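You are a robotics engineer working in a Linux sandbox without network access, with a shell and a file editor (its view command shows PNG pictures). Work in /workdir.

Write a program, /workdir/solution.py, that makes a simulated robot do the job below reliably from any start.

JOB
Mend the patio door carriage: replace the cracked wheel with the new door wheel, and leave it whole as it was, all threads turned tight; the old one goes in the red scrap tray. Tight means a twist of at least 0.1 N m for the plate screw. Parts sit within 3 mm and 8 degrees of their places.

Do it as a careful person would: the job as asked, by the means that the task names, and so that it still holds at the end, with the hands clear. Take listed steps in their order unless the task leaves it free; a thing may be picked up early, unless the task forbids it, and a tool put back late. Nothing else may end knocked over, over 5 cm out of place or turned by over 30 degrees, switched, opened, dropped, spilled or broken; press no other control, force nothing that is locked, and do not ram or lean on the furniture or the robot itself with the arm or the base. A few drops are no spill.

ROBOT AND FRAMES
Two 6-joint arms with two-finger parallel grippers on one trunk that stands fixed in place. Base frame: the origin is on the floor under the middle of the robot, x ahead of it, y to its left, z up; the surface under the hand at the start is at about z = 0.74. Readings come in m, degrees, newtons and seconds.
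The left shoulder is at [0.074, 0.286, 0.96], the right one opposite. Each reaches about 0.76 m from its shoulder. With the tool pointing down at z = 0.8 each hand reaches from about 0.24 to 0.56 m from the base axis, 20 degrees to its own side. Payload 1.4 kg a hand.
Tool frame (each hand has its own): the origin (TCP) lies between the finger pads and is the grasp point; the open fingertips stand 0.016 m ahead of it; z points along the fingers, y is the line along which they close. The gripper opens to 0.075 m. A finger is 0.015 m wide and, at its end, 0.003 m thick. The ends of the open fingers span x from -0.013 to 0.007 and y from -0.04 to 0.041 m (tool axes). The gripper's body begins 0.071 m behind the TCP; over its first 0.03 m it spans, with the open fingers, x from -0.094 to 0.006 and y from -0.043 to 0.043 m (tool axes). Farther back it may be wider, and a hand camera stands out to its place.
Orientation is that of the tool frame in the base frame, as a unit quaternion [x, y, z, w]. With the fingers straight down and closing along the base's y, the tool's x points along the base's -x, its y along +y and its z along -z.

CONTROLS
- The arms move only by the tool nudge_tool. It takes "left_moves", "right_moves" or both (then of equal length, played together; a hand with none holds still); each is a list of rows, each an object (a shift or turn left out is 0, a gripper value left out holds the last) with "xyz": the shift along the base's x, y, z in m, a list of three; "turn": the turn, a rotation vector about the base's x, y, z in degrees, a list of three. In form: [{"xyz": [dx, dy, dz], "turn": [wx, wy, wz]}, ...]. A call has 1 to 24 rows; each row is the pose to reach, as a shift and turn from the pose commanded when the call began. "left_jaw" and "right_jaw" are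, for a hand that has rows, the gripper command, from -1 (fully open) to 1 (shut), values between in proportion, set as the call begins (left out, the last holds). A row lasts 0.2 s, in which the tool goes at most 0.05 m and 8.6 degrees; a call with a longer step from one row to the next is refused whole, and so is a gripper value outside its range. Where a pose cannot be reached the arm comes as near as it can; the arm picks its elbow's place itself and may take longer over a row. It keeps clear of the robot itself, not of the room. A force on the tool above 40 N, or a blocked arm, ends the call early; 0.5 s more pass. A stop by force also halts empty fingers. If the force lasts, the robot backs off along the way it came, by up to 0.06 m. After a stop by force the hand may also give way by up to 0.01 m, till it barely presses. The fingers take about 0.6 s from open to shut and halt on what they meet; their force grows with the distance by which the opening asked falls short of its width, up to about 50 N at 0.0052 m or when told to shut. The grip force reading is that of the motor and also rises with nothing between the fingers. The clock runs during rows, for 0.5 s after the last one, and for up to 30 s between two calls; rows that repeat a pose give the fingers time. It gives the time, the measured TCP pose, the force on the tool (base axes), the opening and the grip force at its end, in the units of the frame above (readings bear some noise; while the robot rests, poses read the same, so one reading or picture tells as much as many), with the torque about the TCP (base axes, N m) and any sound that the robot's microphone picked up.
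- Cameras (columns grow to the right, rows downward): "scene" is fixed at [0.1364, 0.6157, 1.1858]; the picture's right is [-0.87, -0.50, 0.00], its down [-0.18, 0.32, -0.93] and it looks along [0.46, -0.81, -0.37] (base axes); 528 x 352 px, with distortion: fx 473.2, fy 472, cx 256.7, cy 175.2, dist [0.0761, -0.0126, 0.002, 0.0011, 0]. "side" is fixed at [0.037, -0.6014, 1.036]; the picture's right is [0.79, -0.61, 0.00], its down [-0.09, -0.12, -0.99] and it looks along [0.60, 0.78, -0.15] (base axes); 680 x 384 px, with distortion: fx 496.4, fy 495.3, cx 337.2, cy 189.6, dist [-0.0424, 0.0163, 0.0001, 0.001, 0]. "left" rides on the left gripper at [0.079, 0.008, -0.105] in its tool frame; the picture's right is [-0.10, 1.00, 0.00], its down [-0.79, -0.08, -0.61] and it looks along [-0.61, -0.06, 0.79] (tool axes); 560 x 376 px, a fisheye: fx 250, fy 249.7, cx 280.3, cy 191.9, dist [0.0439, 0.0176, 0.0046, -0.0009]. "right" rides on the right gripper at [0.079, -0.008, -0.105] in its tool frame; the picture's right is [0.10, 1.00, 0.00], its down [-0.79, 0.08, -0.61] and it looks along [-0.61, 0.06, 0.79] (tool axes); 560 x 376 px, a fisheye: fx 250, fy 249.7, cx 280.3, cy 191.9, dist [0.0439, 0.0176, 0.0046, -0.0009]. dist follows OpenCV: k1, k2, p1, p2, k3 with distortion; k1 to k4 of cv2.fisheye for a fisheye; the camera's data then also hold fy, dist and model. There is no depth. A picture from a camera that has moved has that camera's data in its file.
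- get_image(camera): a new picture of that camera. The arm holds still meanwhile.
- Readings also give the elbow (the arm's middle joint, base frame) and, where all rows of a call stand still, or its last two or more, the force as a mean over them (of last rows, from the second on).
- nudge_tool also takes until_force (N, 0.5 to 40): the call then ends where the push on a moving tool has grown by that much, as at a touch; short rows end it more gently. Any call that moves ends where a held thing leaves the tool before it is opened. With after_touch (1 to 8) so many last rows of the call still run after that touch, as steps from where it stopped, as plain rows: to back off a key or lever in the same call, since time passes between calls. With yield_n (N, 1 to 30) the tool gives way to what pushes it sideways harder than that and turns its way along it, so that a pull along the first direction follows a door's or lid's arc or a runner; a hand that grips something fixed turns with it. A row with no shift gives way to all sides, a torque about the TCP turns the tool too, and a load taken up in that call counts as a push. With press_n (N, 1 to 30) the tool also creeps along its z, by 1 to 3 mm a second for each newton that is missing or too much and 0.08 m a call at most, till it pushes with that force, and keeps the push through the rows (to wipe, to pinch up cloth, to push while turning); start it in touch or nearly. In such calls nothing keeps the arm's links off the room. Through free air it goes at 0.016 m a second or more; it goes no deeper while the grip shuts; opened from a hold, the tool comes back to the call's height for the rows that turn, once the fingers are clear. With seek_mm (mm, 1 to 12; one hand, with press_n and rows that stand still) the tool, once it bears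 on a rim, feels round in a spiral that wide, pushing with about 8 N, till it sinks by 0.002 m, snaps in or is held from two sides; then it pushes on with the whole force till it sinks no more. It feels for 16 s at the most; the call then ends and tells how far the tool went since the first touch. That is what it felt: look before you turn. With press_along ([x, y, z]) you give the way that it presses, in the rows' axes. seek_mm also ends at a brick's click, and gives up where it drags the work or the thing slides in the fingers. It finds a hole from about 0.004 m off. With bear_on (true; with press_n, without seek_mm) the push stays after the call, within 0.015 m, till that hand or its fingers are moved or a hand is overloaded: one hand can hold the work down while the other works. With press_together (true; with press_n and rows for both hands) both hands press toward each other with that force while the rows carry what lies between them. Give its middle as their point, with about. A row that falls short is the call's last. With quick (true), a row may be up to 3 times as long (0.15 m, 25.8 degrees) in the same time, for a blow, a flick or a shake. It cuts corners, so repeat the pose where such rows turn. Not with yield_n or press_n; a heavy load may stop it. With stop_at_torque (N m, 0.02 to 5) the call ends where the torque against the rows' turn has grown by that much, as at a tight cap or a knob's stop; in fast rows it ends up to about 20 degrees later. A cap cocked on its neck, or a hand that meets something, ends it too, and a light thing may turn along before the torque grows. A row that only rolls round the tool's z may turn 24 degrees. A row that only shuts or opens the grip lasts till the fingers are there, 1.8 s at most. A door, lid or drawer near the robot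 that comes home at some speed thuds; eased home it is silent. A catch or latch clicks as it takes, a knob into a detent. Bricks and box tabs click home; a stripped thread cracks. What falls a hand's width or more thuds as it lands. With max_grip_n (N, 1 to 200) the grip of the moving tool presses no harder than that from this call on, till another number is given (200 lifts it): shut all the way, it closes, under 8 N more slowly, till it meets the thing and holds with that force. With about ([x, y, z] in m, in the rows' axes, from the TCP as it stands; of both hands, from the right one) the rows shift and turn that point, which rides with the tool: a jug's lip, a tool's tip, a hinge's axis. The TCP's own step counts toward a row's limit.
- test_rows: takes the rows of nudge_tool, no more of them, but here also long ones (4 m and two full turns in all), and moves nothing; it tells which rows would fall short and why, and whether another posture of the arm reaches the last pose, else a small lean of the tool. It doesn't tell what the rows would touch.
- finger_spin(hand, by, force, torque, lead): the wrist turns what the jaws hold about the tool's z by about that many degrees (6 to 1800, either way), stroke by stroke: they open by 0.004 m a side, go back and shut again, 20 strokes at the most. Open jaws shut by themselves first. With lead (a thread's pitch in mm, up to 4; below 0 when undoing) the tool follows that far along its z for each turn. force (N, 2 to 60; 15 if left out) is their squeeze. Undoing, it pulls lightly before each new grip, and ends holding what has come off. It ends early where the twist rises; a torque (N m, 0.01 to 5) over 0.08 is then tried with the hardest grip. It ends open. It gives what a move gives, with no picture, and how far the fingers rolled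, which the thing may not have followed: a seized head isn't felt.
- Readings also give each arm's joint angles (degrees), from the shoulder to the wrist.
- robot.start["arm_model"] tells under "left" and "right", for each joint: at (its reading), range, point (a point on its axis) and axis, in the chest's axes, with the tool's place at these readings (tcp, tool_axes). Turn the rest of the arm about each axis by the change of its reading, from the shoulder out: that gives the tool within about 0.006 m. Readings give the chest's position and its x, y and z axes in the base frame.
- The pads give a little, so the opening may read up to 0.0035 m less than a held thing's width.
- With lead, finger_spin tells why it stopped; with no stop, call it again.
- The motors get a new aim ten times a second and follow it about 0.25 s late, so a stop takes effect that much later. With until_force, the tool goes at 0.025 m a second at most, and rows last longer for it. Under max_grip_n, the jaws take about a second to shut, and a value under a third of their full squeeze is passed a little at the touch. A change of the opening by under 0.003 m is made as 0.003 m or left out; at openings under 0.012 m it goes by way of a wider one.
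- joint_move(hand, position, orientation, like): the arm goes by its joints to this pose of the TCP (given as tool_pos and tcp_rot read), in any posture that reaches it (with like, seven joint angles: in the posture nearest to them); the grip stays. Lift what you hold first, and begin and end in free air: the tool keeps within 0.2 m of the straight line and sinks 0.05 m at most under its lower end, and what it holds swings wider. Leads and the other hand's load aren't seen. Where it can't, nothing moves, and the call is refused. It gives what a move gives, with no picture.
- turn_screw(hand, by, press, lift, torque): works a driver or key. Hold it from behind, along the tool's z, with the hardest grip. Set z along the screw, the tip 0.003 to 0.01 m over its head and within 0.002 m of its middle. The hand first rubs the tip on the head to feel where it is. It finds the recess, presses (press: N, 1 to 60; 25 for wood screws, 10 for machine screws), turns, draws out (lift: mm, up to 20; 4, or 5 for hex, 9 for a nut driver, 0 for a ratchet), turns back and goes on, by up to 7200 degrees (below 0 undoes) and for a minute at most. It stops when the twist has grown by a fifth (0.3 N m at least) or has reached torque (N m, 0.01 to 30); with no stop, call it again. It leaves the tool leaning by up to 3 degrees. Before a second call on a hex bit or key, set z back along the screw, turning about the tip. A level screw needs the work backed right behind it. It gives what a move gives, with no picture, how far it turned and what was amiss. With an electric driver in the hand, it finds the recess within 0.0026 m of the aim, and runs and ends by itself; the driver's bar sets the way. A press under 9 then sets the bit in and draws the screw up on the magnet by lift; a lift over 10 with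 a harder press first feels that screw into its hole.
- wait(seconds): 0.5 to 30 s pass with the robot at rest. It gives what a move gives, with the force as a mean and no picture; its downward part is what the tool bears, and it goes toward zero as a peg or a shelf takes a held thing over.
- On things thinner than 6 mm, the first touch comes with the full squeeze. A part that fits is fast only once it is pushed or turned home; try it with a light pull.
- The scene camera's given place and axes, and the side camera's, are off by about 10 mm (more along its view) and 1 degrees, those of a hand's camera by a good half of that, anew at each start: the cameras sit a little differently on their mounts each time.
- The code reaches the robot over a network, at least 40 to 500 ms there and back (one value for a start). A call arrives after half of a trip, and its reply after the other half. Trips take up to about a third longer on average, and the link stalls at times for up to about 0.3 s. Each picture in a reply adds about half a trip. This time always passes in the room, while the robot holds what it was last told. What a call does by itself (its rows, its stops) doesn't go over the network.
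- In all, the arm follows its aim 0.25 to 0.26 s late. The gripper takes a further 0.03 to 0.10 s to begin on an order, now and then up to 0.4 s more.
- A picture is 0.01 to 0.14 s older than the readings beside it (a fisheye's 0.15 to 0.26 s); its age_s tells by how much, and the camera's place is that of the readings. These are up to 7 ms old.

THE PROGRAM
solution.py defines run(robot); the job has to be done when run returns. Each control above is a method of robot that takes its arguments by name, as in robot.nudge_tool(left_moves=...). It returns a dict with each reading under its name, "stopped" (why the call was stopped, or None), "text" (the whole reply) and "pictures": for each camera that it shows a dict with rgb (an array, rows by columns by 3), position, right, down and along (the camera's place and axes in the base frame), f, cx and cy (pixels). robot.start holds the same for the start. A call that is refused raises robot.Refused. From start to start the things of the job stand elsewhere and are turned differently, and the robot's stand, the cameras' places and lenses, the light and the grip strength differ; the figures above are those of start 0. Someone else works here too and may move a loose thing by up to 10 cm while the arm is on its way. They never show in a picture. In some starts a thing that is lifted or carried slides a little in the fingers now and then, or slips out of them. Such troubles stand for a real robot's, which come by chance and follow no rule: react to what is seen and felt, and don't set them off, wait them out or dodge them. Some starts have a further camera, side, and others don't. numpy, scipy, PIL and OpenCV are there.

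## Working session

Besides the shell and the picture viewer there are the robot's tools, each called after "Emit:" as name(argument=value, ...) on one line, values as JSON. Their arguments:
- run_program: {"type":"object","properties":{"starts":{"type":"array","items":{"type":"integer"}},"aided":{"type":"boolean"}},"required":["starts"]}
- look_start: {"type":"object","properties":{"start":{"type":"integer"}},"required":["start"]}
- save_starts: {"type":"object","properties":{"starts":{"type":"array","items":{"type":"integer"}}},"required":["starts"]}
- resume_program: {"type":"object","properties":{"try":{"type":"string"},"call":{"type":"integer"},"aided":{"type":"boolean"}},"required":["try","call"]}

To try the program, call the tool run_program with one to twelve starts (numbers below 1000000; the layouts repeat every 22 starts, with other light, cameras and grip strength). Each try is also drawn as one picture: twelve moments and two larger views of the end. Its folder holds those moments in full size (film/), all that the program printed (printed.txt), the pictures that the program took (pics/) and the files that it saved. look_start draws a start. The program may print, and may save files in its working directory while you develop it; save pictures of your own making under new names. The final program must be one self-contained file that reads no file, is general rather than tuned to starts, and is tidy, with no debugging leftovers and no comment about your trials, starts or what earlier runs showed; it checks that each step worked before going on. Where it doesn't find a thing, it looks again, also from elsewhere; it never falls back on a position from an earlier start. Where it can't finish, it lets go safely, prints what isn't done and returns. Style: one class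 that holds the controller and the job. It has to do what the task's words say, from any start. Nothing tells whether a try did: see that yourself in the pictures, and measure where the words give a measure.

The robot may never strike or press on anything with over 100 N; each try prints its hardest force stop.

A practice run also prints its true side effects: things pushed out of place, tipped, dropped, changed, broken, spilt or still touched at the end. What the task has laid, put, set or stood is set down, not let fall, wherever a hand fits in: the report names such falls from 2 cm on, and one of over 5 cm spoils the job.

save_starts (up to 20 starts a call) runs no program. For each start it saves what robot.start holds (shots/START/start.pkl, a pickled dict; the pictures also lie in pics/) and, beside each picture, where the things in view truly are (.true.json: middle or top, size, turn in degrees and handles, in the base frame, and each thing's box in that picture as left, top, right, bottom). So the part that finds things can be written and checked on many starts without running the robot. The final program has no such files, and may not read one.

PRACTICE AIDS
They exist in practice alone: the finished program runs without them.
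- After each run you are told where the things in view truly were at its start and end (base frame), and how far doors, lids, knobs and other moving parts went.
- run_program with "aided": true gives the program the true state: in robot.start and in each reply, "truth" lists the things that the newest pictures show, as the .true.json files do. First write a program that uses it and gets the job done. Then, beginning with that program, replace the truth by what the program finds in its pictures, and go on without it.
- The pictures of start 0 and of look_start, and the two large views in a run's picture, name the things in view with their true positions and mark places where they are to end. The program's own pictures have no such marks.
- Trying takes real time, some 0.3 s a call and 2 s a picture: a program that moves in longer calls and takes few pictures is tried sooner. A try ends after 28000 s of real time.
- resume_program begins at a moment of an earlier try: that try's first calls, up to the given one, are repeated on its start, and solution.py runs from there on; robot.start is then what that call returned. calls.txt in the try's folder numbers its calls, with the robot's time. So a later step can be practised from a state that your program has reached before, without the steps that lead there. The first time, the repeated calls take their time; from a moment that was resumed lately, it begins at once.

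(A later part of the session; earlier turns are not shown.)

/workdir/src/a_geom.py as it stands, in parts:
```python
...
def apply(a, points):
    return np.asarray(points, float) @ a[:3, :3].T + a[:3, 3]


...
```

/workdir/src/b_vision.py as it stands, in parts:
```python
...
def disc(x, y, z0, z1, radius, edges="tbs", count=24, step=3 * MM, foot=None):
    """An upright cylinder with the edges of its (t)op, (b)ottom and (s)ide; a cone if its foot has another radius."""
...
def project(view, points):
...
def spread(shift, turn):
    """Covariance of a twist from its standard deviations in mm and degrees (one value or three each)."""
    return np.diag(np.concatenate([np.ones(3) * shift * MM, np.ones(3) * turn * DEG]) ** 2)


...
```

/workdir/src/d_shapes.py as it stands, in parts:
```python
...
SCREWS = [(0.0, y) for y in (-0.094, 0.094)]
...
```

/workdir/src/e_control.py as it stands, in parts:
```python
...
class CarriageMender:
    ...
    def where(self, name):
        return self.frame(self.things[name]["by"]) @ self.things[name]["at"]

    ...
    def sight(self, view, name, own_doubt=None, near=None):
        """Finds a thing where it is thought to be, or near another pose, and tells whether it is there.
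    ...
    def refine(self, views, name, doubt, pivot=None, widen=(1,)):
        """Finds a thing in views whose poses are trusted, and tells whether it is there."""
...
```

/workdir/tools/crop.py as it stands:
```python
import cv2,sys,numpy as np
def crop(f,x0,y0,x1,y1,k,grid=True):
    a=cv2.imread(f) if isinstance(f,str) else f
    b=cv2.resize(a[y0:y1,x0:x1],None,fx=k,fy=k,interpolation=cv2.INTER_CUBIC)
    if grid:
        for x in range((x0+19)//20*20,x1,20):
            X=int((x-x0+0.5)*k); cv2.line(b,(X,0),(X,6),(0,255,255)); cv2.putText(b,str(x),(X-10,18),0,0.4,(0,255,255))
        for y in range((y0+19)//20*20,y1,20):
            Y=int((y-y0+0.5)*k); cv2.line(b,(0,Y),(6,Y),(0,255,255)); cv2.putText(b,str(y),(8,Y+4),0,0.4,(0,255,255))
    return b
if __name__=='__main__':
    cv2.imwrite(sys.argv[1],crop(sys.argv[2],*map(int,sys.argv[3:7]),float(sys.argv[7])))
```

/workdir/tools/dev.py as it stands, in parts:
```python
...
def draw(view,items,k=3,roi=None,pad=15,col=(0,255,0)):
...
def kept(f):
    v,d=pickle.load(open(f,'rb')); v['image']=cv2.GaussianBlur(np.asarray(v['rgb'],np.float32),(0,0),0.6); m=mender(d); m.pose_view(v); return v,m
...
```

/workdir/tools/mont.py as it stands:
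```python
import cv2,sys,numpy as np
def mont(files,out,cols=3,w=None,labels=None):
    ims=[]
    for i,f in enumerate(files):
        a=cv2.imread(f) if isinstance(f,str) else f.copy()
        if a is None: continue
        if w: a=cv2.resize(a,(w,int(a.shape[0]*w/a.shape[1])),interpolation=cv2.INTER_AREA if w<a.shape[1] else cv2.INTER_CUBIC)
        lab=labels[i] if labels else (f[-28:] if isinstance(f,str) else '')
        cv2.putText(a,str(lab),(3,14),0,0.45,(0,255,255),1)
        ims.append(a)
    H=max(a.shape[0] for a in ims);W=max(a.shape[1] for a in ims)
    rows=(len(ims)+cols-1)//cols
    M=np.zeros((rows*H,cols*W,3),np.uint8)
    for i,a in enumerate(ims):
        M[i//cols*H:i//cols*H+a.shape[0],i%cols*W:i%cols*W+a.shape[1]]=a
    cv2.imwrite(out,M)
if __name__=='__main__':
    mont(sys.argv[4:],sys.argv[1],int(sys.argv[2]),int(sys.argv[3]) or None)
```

View /workdir/tmp.png

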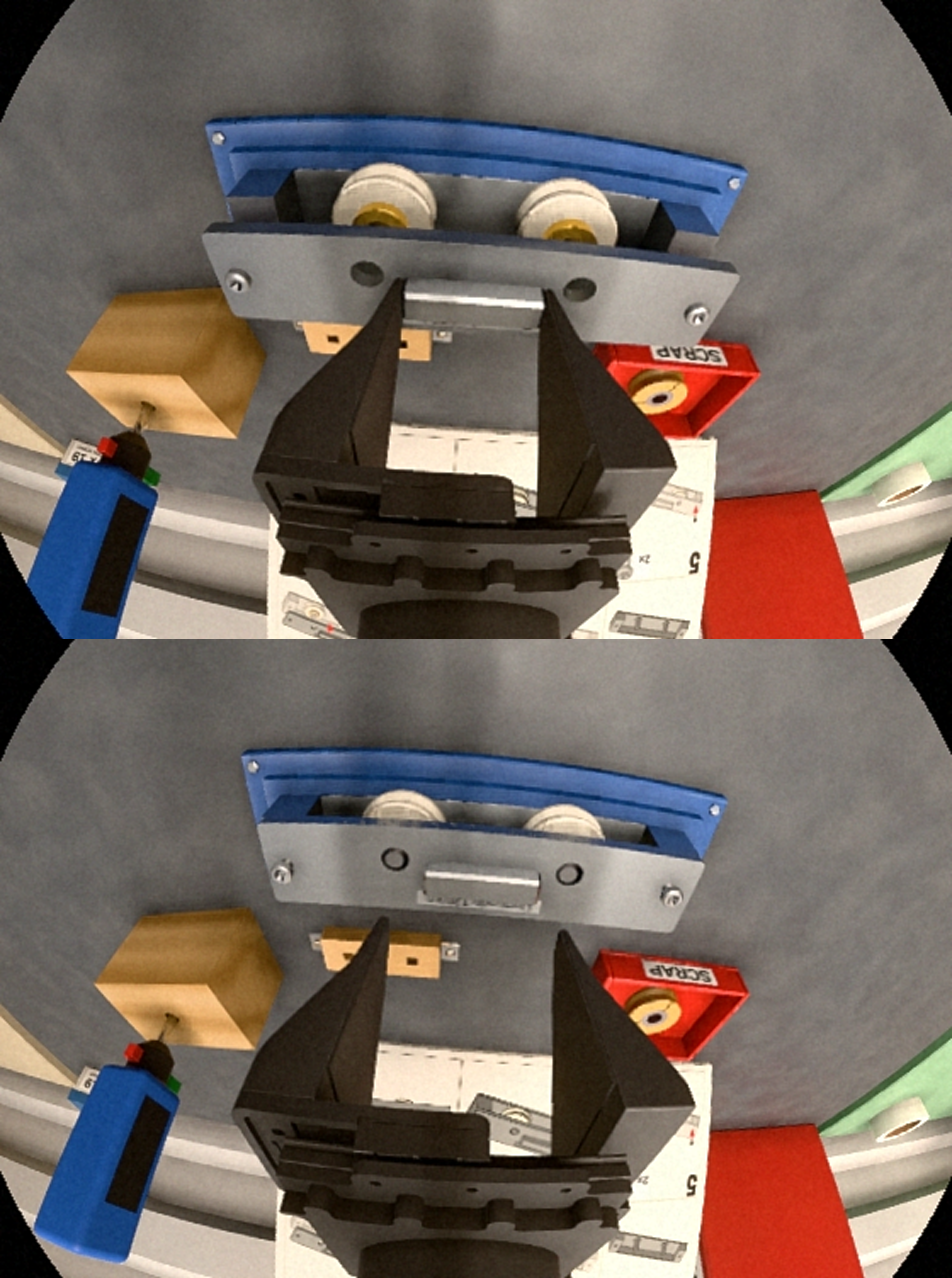

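```bash
cd /workdir && cat > /tmp/a.py <<'EOF'
exec(open('/workdir/tools/dev.py').read())
ims=[]
for f in ('runs/039_start40/v_253.pkl','runs/039_start40/v_263.pkl','runs/039_start28/v_295.pkl','runs/039_start28/v_306.pkl'):
    v,m=kept(f); row=[]
    m.sight(v,'stand'); m.refine([v],'plate',spread(1,0.5))
    for xy in SCREWS:
        u=project(v,apply(m.where('plate'),(*xy,0.01))); roi=np.r_[u-22,u+22].astype(int)
        row.append(draw(v,[(disc(*xy,0.0066,0.0116,0.0055,'tbs',16),m.where('plate'))],k=7,roi=tuple(roi))[:300,:300])
    ims.append(np.vstack(row))
cv2.imwrite('tmp.png',np.hstack(ims))
EOF
python3 /tmp/a.py
```

```text
sight right stand 0.83 431 [ 0.03  0.17 -0.19 -0.03  0.03  0.03] 0.6
refine plate 1 0.82 206 [-0.   -0.02  0.02  0.04 -0.01  0.01] 1
sight right stand 0.8 591 [ 0.5   0.16 -0.1   0.06 -0.22 -0.07] 2.3
refine plate 1 0.84 229 [-0.61  0.11  0.57  0.1  -0.    0.04] 1
sight right stand 0.83 434 [-0.35 -0.09 -0.09 -0.   -0.03 -0.  ] 1.1
refine plate 1 0.83 209 [-0.01  0.01  0.02 -0.02 -0.   -0.03] 1
sight right stand 0.77 560 [ 0.32 -0.11  0.24  0.06  0.04 -0.05] 1.2
refine plate 1 0.86 231 [-0.07  0.02  0.31  0.02 -0.15 -0.51] 1
```

View /workdir/tmp.png

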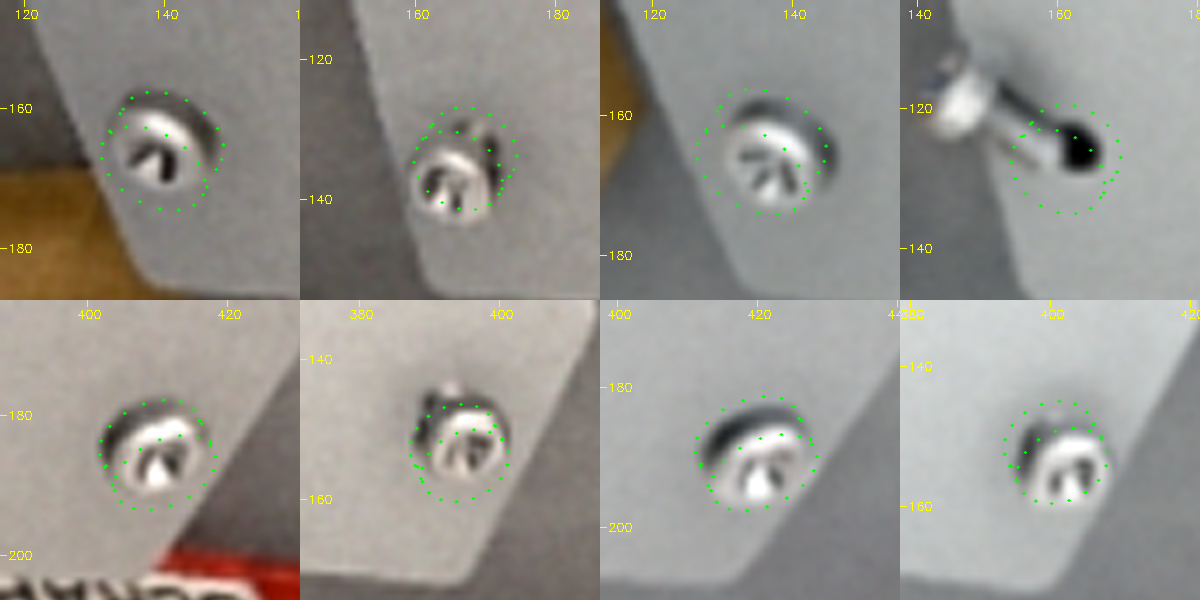

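```bash
cd /workdir && wc -l src/*.py && cat src/f_job.py
```

```text
   85 src/a_geom.py
  285 src/b_vision.py
   52 src/c_arm.py
  170 src/d_shapes.py
  550 src/e_control.py
  620 src/f_job.py
 1762 total

    # ------------------------------------------------------------ getting to know the bench

    def calibrate(self, hand, poses):
        """Learns how the arm differs from its readings by looking at the carriage from several sides."""
        for _ in self.lookouts(hand):
            view = self.snap(hand)
            seems = self.spot([view], "stand")
            if seems is not None and hand == "right":
                self.put("stand", upright(seems, BENCH), None)
            if seems is not None and self.sight(view, "stand", near=seems):
                break
        else:
            raise Unfinished("the carriage is nowhere to be seen")
        views = [view]
        for xyz, yaw, pitch in poses:
            goal = self.where("stand") @ hand_pose(xyz, yaw * DEG, pitch * DEG)
            self.travel(hand, self.within_reach(hand, goal))
            views.append(self.look(hand))
        return views

    def survey(self):
        """Finds the carriage and the other things, and sets both arms right."""
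        for hand in HANDS:
            view = make_view(self.robot.start["pictures"][hand])
            for _ in self.lookouts(hand) if not self.find_seat(view, hand) else ():
                if self.find_seat(self.snap(hand), hand):
                    break
        self.add("stand", NOWHERE)
        self.add("body", np.eye(4), "stand")
        self.add("plate", pose((0, 0, PLATE_SEAT)), "body")
        for pin, wheel, spacer in zip(PINS, ("good wheel", "cracked wheel"), ("other spacer", "spacer")):
            self.add(wheel, pose((*pin, WHEEL_SEAT)), "body")
            self.add(spacer, pose((*pin, SPACER_SEAT)), "body")
        views = self.calibrate("right", [((-0.17, -0.03, 0.29), 0, 0), ((-0.05, 0.04, 0.27), 30, 25)])
        for name in ("block", "tray", "new wheel", "leaflet"):
            self.add(name, NOWHERE)
        self.add("driver", pose((0, 0, BLOCK_FLOOR)), "block")
        for name in ("block", "tray", "new wheel"):
            self.find(name, views=views)
        seems = self.spot(views, "leaflet")
        if seems is not None:
            self.put("leaflet", upright(seems, BENCH), None)
        grid = bench_grid(0, 0.01)
        for view in views:
            self.pose_view(view)
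            self.bare |= in_sight(view, grid) & (colours(view, grid)["grey"] > 0.5)
        self.tell_wheels(self.inspect()[-1])
        self.calibrate("left", [((-0.1, 0.12, 0.16), -45, 55)])

    def tell_wheels(self, view):
        """The cracked wheel has yellowed. Notes which of the two pins it is on."""
        rim = circle(0, 0, 0.013, 0.0215, 60)["edges"][:, :3]
        rim = rim[rim[:, 0] < -0.012]
        good, cracked = (colours(view, apply(self.where(name), rim))["yellow"].mean()
                         for name in ("good wheel", "cracked wheel"))
        log("yellow", good, cracked)
        if good > cracked:
            for a, b in (("good wheel", "cracked wheel"), ("other spacer", "spacer")):
                self.things[a]["at"], self.things[b]["at"] = self.things[b]["at"], self.things[a]["at"]
        self.pin = self.things["cracked wheel"]["at"][:2, 3]

    def free_spots(self, name, near):
        """Bare places on the bench with room for a thing and the fingers round it, the nearest first."""
        grid, out, taken = bench_grid(0, 0.01), [], list(self.used_spots)
        points = outer_points(KINDS[name]["shape"])
        places = grid[12:38:2, 10:-10:2].reshape(-1, 3)
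        for xyz in places[np.argsort(norm(places[:, :2] - near[:2]))]:
            if any(norm((xyz - each)[:2]) < 0.03 for each in taken):
                continue
            for at in (standing(xyz, heading(self.where("stand"))) @ lie for lie in KINDS[name]["lies"]):
                covered = apply(at, points)
                cells = np.round((covered - grid[0, 0])[:, :2] / 0.01).astype(int).clip(0, np.array(self.bare.shape) - 1)
                if self.bare[tuple(cells.T)].mean() > 0.9 and all(
                        distance(covered, thing["shape"], self.where(each)).min() > 0.035
                        for each, thing in self.things.items() if each != name):
                    out.append(at)
                    taken.append(xyz)
            if len(out) >= 16 * len(KINDS[name]["lies"]):
                break
        return out

    # ------------------------------------------------------------ carrying things

    def reach_for(self, hand, name, at, grip, margin):
        """The thing's pose at a place, turned, if it is round, so that the hand has room to grip it; or None."""
        places = [at]
        if len(KINDS[name]["half"]) == 1:
            easiest = heading(self.where("stand")) if at[2, 3] > BENCH + 0.01 else self.bearing(hand, at)
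            places = [standing(at[:3, 3], easiest + turn * DEG) for turn in sorted(range(-70, 71, 10), key=abs)]
        for place in places:
            if self.clearance(hand, raised(place @ grip, 0.006), KINDS[name]["width"] + 0.016, name) > margin:
                room = self.room(hand, place @ grip, raised(place @ grip, 0.05))
                if room > 400 * margin:
                    return place
                if room < -25:
                    break
        return None

    def plan(self, name, ways, start, targets):
        """The best of the ways to hold a thing with which it can be both taken and brought to one of the targets."""
        for margin, (hand, pitch) in product(MARGINS[:-1], ways):
            places = (self.reach_for(hand, name, at, pinch(name, pitch), margin) for at in [start] + targets)
            if next(places) is not None and any(place is not None for place in places):
                return hand, pitch
        return None

    def best_place(self, name, way, targets):
        """The first of the targets at which the hand has ample room, or else the most."""
        places = (self.reach_for(way[0], name, at, pinch(name, way[1]), margin) for margin, at in product(MARGINS, targets))
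        return next((place for place in places if place is not None), None)

    def take(self, name, way):
        hand, kind, grip, seated = way[0], KINDS[name], pinch(name, way[1]), self.things[name]["by"] == "body"
        self.make_way(hand)
        self.grip(hand, kind["width"] + 0.016)
        hover = 0.04 if name == "driver" else 0.022
        for height in (0.05, hover + 0.002, None):
            place = self.best_place(name, way, [self.where(name)])
            if place is None:
                raise Trouble(f"there is no room to grip the {name}")
            if height:
                self.travel(hand, raised(place @ grip, height), exactly=True)
                view = self.look(hand)
                if seated:
                    self.find_body(view)
                elif not self.sight(view, name, kind["doubt"]):
                    raise Trouble(f"the {name} is not where it was", name)
        goal = place @ grip
        self.align(hand, raised(goal, hover), (0, 0, 0.016), 1.2 * MM)
        self.sink(hand, goal)
        log_truth(self, "at the " + name, fmt(gap(self.tool(hand), goal)))
        if abs(self.grip(hand, 0, kind["squeeze"]) - kind["width"]) > 3.5 * MM:
            self.grip(hand, kind["width"] + 0.016)
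            raise Trouble(f"the fingers missed the {name}", name)
        slip = gap(inv(self.tool(hand)) @ goal, np.eye(4)) * (1, 0, 1, 0, 1, 0)
        self.things[name].update(at=moved(np.eye(4), slip) @ inv(grip), by=hand, way=way)
        rise = max(0.025, BENCH + PIN_TOP + 0.015 - place[2, 3]) if place[2, 3] > BENCH + 0.01 else 0.025
        self.move(hand, goal, raised(goal, rise), stride=0.007, load=kind["weight"])
        log_truth(self, "lifted " + name, fmt(gap(self.tool(hand), raised(goal, rise))))
        self.find_held(self.look(hand))

    def carry(self, name, ways, targets):
        """Takes a thing up, and returns a target that the hand can bring it to.

        Where no one grip will do for both ends, the thing is laid down in front of the robot and taken anew.
        """
        thing = self.things[name]
        for _ in range(2):
            way = None if thing["way"] else self.plan(name, ways, self.where(name), targets)
            log("plan", name, way)
            if way:
                self.take(name, way)
            place = self.best_place(name, thing["way"], targets) if thing["way"] in ways else None
            if place is not None:
                return place
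            spots = self.free_spots(name, np.array([0.37, -0.25] if name == "driver" else [0.39, 0.02]))
            self.lay_aside(name, [spot for spot in spots if self.plan(name, ways, spot, targets)])
        raise Unfinished(f"the {name} can't be brought to its place")

    def lay(self, name, place, on=None):
        """Sets a held thing down, on the bench or in the tray, and sees that it lies there."""
        thing = self.things[name]
        hand = thing["by"]
        self.travel(hand, raised(place, 0.04) @ inv(thing["at"]), exactly=True)
        view = self.look(hand)
        self.find_held(view)
        if on:
            inside = inv(self.where(on)) @ place
            if not self.sight(view, on, ON_BENCH):
                raise Trouble(f"the {on} is not where it was", on)
            place = self.where(on) @ inside
        goal = place @ inv(thing["at"])
        self.align(hand, raised(goal, 0.035), within=2.5 * MM)
        self.sink(hand, goal, 0.008)
        self.move(hand, raised(goal, -0.002), load=0.0)
        log_truth(self, "laid " + name, fmt(gap(self.tool(hand), goal)))
        self.release(hand, on)
        self.put(name, pose(gap(self.tool(hand), goal)[:3] * (1, 1, 0)) @ place, on)
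        self.move(hand, raised(goal, 0.05), stride=0.012)
        if not self.sight(self.look(hand), name, thing["doubt"]):
            raise Trouble(f"the {name} doesn't lie where it was put", name)

    def lay_aside(self, name, spots, ways=()):
        """Lays a thing on one of these spots of the bench."""
        way = self.things[name]["way"]
        if not way:
            plans = (self.plan(name, some, self.where(name), spots)
                     for some in (ways, LYING_WAYS if name == "driver" else ALL_WAYS))
            way = next(filter(None, plans), None)
            log("plan aside", name, way, len(spots))
            if way:
                self.take(name, way)
        place = self.best_place(name, way, spots) if way else None
        if place is None:
            raise Unfinished(f"the {name} can't be brought within reach")
        self.used_spots.append((place @ inv(LYING) if name == "driver" else place)[:3, 3])
        self.lay(name, place)

    def take_off(self, name, offset):
        """Takes a part off the carriage and lays it near this place in the carriage's frame."""
        if self.things[name]["by"] is not None:
            self.lay_aside(name, self.free_spots(name, apply(self.where("stand"), offset)), FINE_WAYS)

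    def scrap(self, name):
        inside = apply(inv(self.where("tray")), self.where(name)[:3, 3])
        if self.things[name]["way"] or (np.abs(inside) > (0.03, 0.042, 0.012)).any():
            places = [self.where("tray") @ pose((0, y, TRAY_FLOOR)) for y in (0, -0.015, 0.015)]
            self.lay(name, self.carry(name, ALL_WAYS, places), "tray")

    def seat_goal(self, name, turn, height, aside=(0, 0)):
        """The tool's pose for a held part at this height over the carriage's base, above its seat or a little aside."""
        return self.where("body") @ standing((*(self.home(name)[:2, 3] + aside), height), turn) @ inv(self.things[name]["at"])

    def on_carriage(self, name):
        """A thing's place in the carriage's frame."""
        return (inv(self.where("body")) @ self.where(name))[:3, 3]

    def find_pin(self, name, turn):
        """Lowers a held part lightly, here and there round its pin, till it drops over that."""
        weight, drift = KINDS[name]["weight"], np.zeros(2)
        for count, aside in enumerate(SEARCH):
            if count:
                self.move("right", self.seat_goal(name, turn, PIN_TOP + 0.007, aside - drift), stride=0.004,
                          load=weight, wiggle=0.6)
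            for push in (0, 0.6):
                self.move("right", self.seat_goal(name, turn, PIN_TOP - 0.003, aside - drift), stride=0.003,
                          load=weight - push, wiggle=0.6)
                log_truth(self, "seeking")
                if self.on_carriage(name)[2] < PIN_TOP - 0.0025:
                    return
            drift += 0.6 * ((self.on_carriage(name) - self.home(name)[:3, 3])[:2] - aside)
        raise Trouble(f"the {name} doesn't find the pin")

    def slip_on(self, name):
        """Slips a part over its pin, or the plate over both, and sees that it sits on its seat."""
        thing, seat = self.things[name], SEATS[name]
        if thing["by"] == "body":
            return
        turn = heading(self.carry(name, FINE_WAYS, [self.where("body") @ self.home(name)])) - heading(self.where("body"))
        self.travel("right", self.seat_goal(name, turn, PIN_TOP + 0.022), exactly=True)
        for hover in (0.012, 0.005):
            view = self.look("right")
            self.find_body(view)
            self.find_held(view)
            self.align("right", self.seat_goal(name, turn, PIN_TOP + hover), thing["at"][:3, 3], hover / 6)
        log_truth(self, "over the pin")
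        self.find_pin(name, turn)
        for push, wiggle in ((1.5, 0), (3, 0.3), (6, 0.4), (12, 0.4)):
            self.move("right", self.seat_goal(name, turn, seat), stride=0.005, load=thing["weight"] - push, wiggle=wiggle)
            log_truth(self, "pushed", self.state["right_wrist_force"])
            if self.on_carriage(name)[2] < seat + 0.7 * MM:
                break
        if self.on_carriage(name)[2] > seat + 2.5 * MM:
            raise Trouble(f"the {name} doesn't go down over the pin")
        goal = self.seat_goal(name, turn, seat)
        self.move("right", goal, load=0.0)
        self.release("right", "body", 0.012)
        thing["at"] = self.home(name)
        self.move("right", raised(goal, 0.05), stride=0.008)
        view = self.look("right")
        self.find_body(view)
        seen = self.refine([view], name, spread(1.0, 1.0))
        log_truth(self, "seated " + name, fmt(gap(thing["at"], self.home(name))))
        if not seen or norm(gap(thing["at"], self.home(name))[:3]) > 2 * MM:
            raise Trouble(f"the {name} doesn't sit on its seat", name)
        thing["at"] = self.home(name)

    # ------------------------------------------------------------ the driver

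    def over_screw(self, index, height):
        """The driver's pose with its tip at this height over a screw, turned the way the arm reaches it."""
        at = self.where("body") @ pose((*SCREWS[index], height))
        return standing(at[:3, 3], 0.8 * self.bearing("right", at))
< truncated lines 283-338 >
...river is not seen in its block")
        self.settle("right", goal(start, pitch), wiggle=0.6)
        self.grip("right", 0, 15)
        self.move("right", *(goal(yaw, pitch) for yaw in np.linspace(start, end, 7)))
        self.grip("right", OPEN)
        self.move("right", goal(end, pitch) @ pose((0, 0, -0.06)))
        driver["at"] = standing((0, 0, BLOCK_FLOOR), end - faces - wanted)

    def take_driver(self):
        if self.held("right") == "driver" and not self.things["driver"]["way"]:
            return
        self.stow_driver()
        self.see_driver(0.055, 0.02)
        goal = self.where("driver") @ self.driver_grip()
        self.settle("right", goal, wiggle=0.6)
        if abs(self.grip("right", 0) - KINDS["driver"]["width"]) > 3 * MM:
            self.grip("right", OPEN)
            self.move("right", goal @ pose((0, 0, -0.06)))
            raise Trouble("the fingers missed the driver")
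        self.put("driver", self.where("driver"), "right")
        clear = self.wield(raised(self.where("driver"), BLOCK_TOP + 0.012))
        self.move("right", self.tool("right"), clear, stride=0.012, load=KINDS["driver"]["weight"])
        log_truth(self, "lifted driver")

    def side_pose(self, point):
        """A pose, clear of the right hand, from which the left hand's camera sees the driver's tip at this point."""
        points, right = gripper_points(75)[0], gripper_solids(42) + CAMERA
        for away, yaw in product((0.11, 0.15, 0.2, 0.25, 0.3, 0.35), (-75, -62, -50, -90)):
            goal = standing((*point[:2], 0.9), yaw * DEG) @ hand_pose((-away, 0, 0), 0, 55 * DEG)
            swept = np.vstack([apply(raised(goal, height), points) for height in (0, 0.04, 0.08, 0.13)])
            if distance(swept, right, self.tool("right")).min() > 0.018 and self.room("left", goal) > 2:
                return goal
        return None

    def watch_driver(self, work):
        """Returns the place of the held driver's tip in the frame of the work, as both hands' cameras see it."""
        goal = self.side_pose(self.where("driver")[:3, 3])
        if goal is not None and norm(gap(goal, self.tool("left"))[:3]) > 0.06:
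            self.travel("left", goal)
        views = [self.look(hand) for hand in HANDS]
        for view, doubt in zip(views, (ON_BENCH / 4, None)):
            if work == "block" and self.edges_shown(view, work) > 40:
                self.sight(view, work, doubt)
        if not self.refine(views, "driver", spread(2, 1), self.tool("right")[:3, 3], (1, 3)):
            raise Trouble("the driver can't be made out in the hand")
        log_truth(self, "watched")
        return (inv(self.where(work)) @ self.where("driver"))[:3, 3]

    def steer(self, work, at, within):
        """Brings the held driver to a pose in the frame of the work, till both hands' cameras see its tip there."""
        for _ in range(4):
            self.watch_driver(work)
            goal = self.wield(self.where(work) @ at)
            if not self.align("right", goal, self.things["driver"]["at"][:3, 3], within):
                return

    def insert_driver(self):
        """Stands the held driver in its block."""
        self.make_way("right")
        self.travel("right", self.in_block(BLOCK_TOP + 0.02, 0.07) @ self.driver_grip(), exactly=True)
        view = self.look("right")
        self.find_held(view)
        if not self.sight(view, "block", ON_BENCH):
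            raise Trouble("the block is not where it was", "block")
        self.travel("right", self.wield(self.in_block(BLOCK_TOP + 0.016)), exactly=True)
        self.steer("block", pose((0, 0, BLOCK_TOP + 0.007)), 1.5 * MM)
        self.move("right", self.wield(self.in_block(BLOCK_TOP - 0.016)), stride=0.006)
        tip = self.watch_driver("block")
        log("in the block", np.round(tip / MM, 1))
        if tip[2] > BLOCK_TOP - 0.006 or norm(tip[:2]) > 0.007:
            raise Trouble("the driver doesn't go into its hole")
        self.make_way("right")
        self.move("right", self.wield(self.in_block(BLOCK_FLOOR + 0.002)), stride=0.012)
        self.move("right", self.wield(self.in_block()), load=0.0)
        self.release("right", "block", OPEN)
        self.things["driver"]["at"] = standing((0, 0, BLOCK_FLOOR), heading(self.things["driver"]["at"]))
        self.move("right", self.tool("right") @ pose((0, 0, -0.05)))

    def stow_driver(self):
        """Sees to it that the driver stands in its block, facing the robot, even if it has fallen."""
        driver = self.things["driver"]
        if driver["by"] is None or driver["way"]:
            self.carry("driver", RIGHTING_WAYS, [self.in_block(BLOCK_TOP)])
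        if driver["by"] == "right":
            self.insert_driver()
        self.make_way("right")
        self.grip("right", OPEN)
        for _ in range(5):
            self.see_driver(0.1, 0.035)
            log_truth(self, "stowed", round(heading(driver["at"]) / DEG))
            if abs(heading(driver["at"])) < 15 * DEG:
                return
            self.turn_driver()
        raise Trouble("the driver doesn't turn in its block")

    def bar_shows(self, view):
        """Which way the bar is set, by the coloured end that stands far out; 0 if neither does."""
        ends = apply(self.where("driver"), [[(side * x, 0.004, 0.1025) for x in (0.0235, 0.025, 0.0265)] for side in (-1, 1)])
        red, green = (colours(view, end)[colour].mean() for end, colour in zip(ends, ("red", "green")))
        log("bar", red, green)
        return 0 if abs(red - green) < 0.3 else UNDO if green > red else TIGHTEN

    def set_bar(self, way):
        """The left hand squeezes the driver's bar over: red end in to undo, green end in to tighten."""
        driver = self.things["driver"]
        shown = standing((0.43, -0.03, 1.03), 20 * DEG) @ pose(rotvec=(25 * DEG, 0, 0)) @ pose((0, 0, -0.164))
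        self.travel("right", shown @ inv(driver["at"]), exactly=True)
        self.find_held(self.snap("right"))
        in_hand = driver["at"]
        self.note_bar(None)
        self.grip("left", OPEN)
        self.move("left", self.where("driver") @ bar_pinch(way, 0.13))
        try:
            for force in (6, 15, 30, None):
                self.settle("left", self.where("driver") @ bar_pinch(way, 0.05))
                view = self.snap("left")
                if not self.refine([view], "driver", spread(3, 1.5), self.tool("right")[:3, 3], (1, 3)):
                    raise Trouble("the left hand can't make out the driver")
                if self.bar_shows(view) == way:
                    self.note_bar(way)
                    return
                if force:
                    self.align("left", self.where("driver") @ bar_pinch(way, 0.045), within=1.5 * MM)
                    self.move("left", self.where("driver") @ bar_pinch(way, 0), stride=0.01)
                    log_truth(self, "at the bar")
                    self.grip("left", 0, force)
                    log_truth(self, "pinched", self.width("left"))
                    self.grip("left", OPEN)
                    self.move("left", self.where("driver") @ bar_pinch(way, 0.04), stride=0.015)
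            raise Trouble("the bar doesn't go over")
        finally:
            self.move("left", self.where("driver") @ bar_pinch(way, 0.13))
            driver["at"] = in_hand
            self.make_way("right")

    def bit_goal(self, index, height, back=0.0, turn=0.0):
        """The tool's pose for the bit at this height over where it sits in a tight screw."""
        return self.wield(self.over_screw(index, HEAD_TOP - RECESS + height) @ standing((-back, 0, 0), turn))

    def bit(self, index):
        """How far the bit is from where it sits in a tight screw."""
        return self.on_carriage("driver") - (*SCREWS[index], HEAD_TOP - RECESS)

    def set_bit(self, index):
        """Sets the bit lightly in a screw's recess."""
        rise = self.screw_rise[index]
        self.make_way("right")
        self.travel("right", self.bit_goal(index, 0.032, 0.06), exactly=True)
        view = self.look("right")
        self.find_body(view)
        self.find_held(view)
        self.travel("right", self.bit_goal(index, rise + 0.016), exactly=True)
        self.steer("body", inv(self.where("body")) @ self.over_screw(index, HEAD_TOP - RECESS + rise + 0.0065), 1.0 * MM)
        log_truth(self, "over the screw")
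        aim = self.sink("right", self.bit_goal(index, rise + 0.001), 0.003, self.things["driver"]["at"][:3, 3])
        log_truth(self, "down")
        self.move("right", raised(aim, -0.002 - rise / 2), stride=0.003)
        log_truth(self, "rubbed")
        self.move("right", self.bit_goal(index, self.bit(index)[2]), load=KINDS["driver"]["weight"] - 2.5)
        log_truth(self, "set in")
        self.watch_driver("body")
        if norm(self.bit(index)[:2]) > 2.2 * MM:
            raise Trouble("the bit missed the recess")

    def draw_bit(self, index, way):
        """Takes the bit out of a screw. After tightening it is wedged till the twist is taken off it."""
        height = self.bit(index)[2]
        for turn in (4, 2, 6, 0, 8) if way == TIGHTEN else (0,):
            self.move("right", self.bit_goal(index, height, turn=turn * DEG), load=KINDS["driver"]["weight"] - 1)
            self.move("right", self.bit_goal(index, height + 0.008, turn=turn * DEG), stride=0.004,
                      load=KINDS["driver"]["weight"], wiggle=0.5 if way == TIGHTEN else 0)
            log_truth(self, "drawn", turn, self.state["right_torque"], self.state["right_wrist_force"])
            if self.bit(index)[2] > height + 0.004:
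                break
        self.move("right", self.bit_goal(index, 0.03), stride=0.008)

    def turn_screw(self, index, way):
        """Presses on a screw, which makes the driver run, till the screw is out of its thread or the clutch trips."""
        self.set_bit(index)
        self.move("right", self.bit_goal(index, THREAD / 2), load=KINDS["driver"]["weight"] - 14)
        track, tripped, steady = [], False, False
        while len(track) < 20 and not tripped and not steady:
            track.append(self.bit(index))
            log_truth(self, "running", self.state["right_torque"], self.state["right_wrist_force"])
            tripped = way == TIGHTEN and "click" in self.state["text"]
            steady = len(track) > 5 and np.ptp(track[-4 if way == UNDO else -6:], axis=0).max() < 0.6 * MM
            if norm((track[-1] - track[0])[:2]) > 5 * MM:
                break
            self.pause(0.5)
        tight = tripped or self.state["right_torque"][2] > 0.15
        self.move("right", self.bit_goal(index, track[-1][2] + 0.001), load=KINDS["driver"]["weight"] - 2)
        try:
            self.watch_driver("body")
            end = self.bit(index)
            log_truth(self, "eased", np.round(end / MM, 1), tripped, steady, tight)
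        finally:
            self.draw_bit(index, way)
        log_truth(self, "off the screw")
        done = steady and end[2] > 0.4 * THREAD if way == UNDO else tight and end[2] < 0.4 * THREAD
        if not done or norm(end[:2]) > 3 * MM:
            raise Trouble("the screw didn't go all the way")
        self.screw_rise[index] = THREAD if way == UNDO else 0.0

    def turn_screws(self, way):
        """Undoes or tightens both screws. After trouble with one of them, the other comes first."""
        self.take_driver()
        if self.bar != way:
            self.set_bar(way)
        for index in list(self.screw_order):
            if (self.screw_rise[index] > 0) == (way == TIGHTEN):
                self.screw_order = [1 - index, index]
                self.turn_screw(index, way)
        self.screw_order = [0, 1]

    # ------------------------------------------------------------ the job

    def take_stock(self):
        """Looks whether the loose things still stand where they did."""
        next(self.lookouts("right"))
        view = self.look("right")
        for name in ("block", "tray", "new wheel"):
            if self.edges_shown(view, name) > 40 and not self.sight(view, name, ON_BENCH):
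                self.find(name, views=[view])

    def back_off(self):
        """Lifts both hands off the work."""
        for hand in HANDS:
            name, here = self.held(hand), self.tool(hand)
            self.load[hand] = KINDS[name]["weight"] if name else 0.0
            if (self.where(name) if name else here)[2, 3] < BENCH + 0.08:
                self.move(hand, here, self.within_reach(hand, raised(here, 0.035)), stride=0.01)

    def park(self):
        for hand in HANDS:
            self.make_way(hand)

    def attempt(self, step, *arguments):
        trouble = None
        for _ in range(12):
            try:
                if trouble:
                    self.back_off()
                    if trouble.lost:
                        self.find_again(trouble.lost)
                return step(*arguments)
            except Trouble as error:
                print(f"Trying again: {error}.")
                trouble = error
        raise Unfinished(str(trouble))

    def steps(self):
        return [("find the carriage and the things round it", self.survey),
                ("undo the plate's screws", self.turn_screws, UNDO),
                ("put the driver down", self.stow_driver),
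                ("look over the bench", self.take_stock),
                ("take the plate off", self.take_off, "plate", (-0.12, -0.02, 0)),
                ("take the spacer off", self.take_off, "spacer", (-0.1, 0.13, 0)),
                ("scrap the cracked wheel", self.scrap, "cracked wheel"),
                ("fit the new wheel", self.slip_on, "new wheel"),
                ("fit the spacer", self.slip_on, "spacer"),
                ("fit the plate", self.slip_on, "plate"),
                ("tighten the plate's screws", self.turn_screws, TIGHTEN),
                ("put the driver back", self.stow_driver),
                ("take the hands away", self.park)]

    def let_go(self):
        """Puts down whatever the hands hold, as well as can be, and takes them away."""
        steps = [(self.back_off,)]
        for name in filter(None, map(self.held, HANDS)):
            steps.append((self.stow_driver,) if name == "driver" else
                         (self.lay_aside, name, self.free_spots(name, self.where(name)[:3, 3])))
        for step in steps + [(self.park,)]:
            try:
                self.attempt(*step)
            except (Unfinished, self.robot.Refused) as error:
                print(f"While letting go: {error}.")

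    def work(self):
        steps = self.steps()
        for count, (_, *step) in enumerate(steps):
            try:
                self.attempt(*step)
            except (Unfinished, self.robot.Refused) as error:
                print(f"Stopping: {error}. Not done: {', '.join(each[0] for each in steps[count:-1])}.")
                self.let_go()
                return
        print("The carriage is mended.")


def run(robot):
    CarriageMender(robot).work()
```

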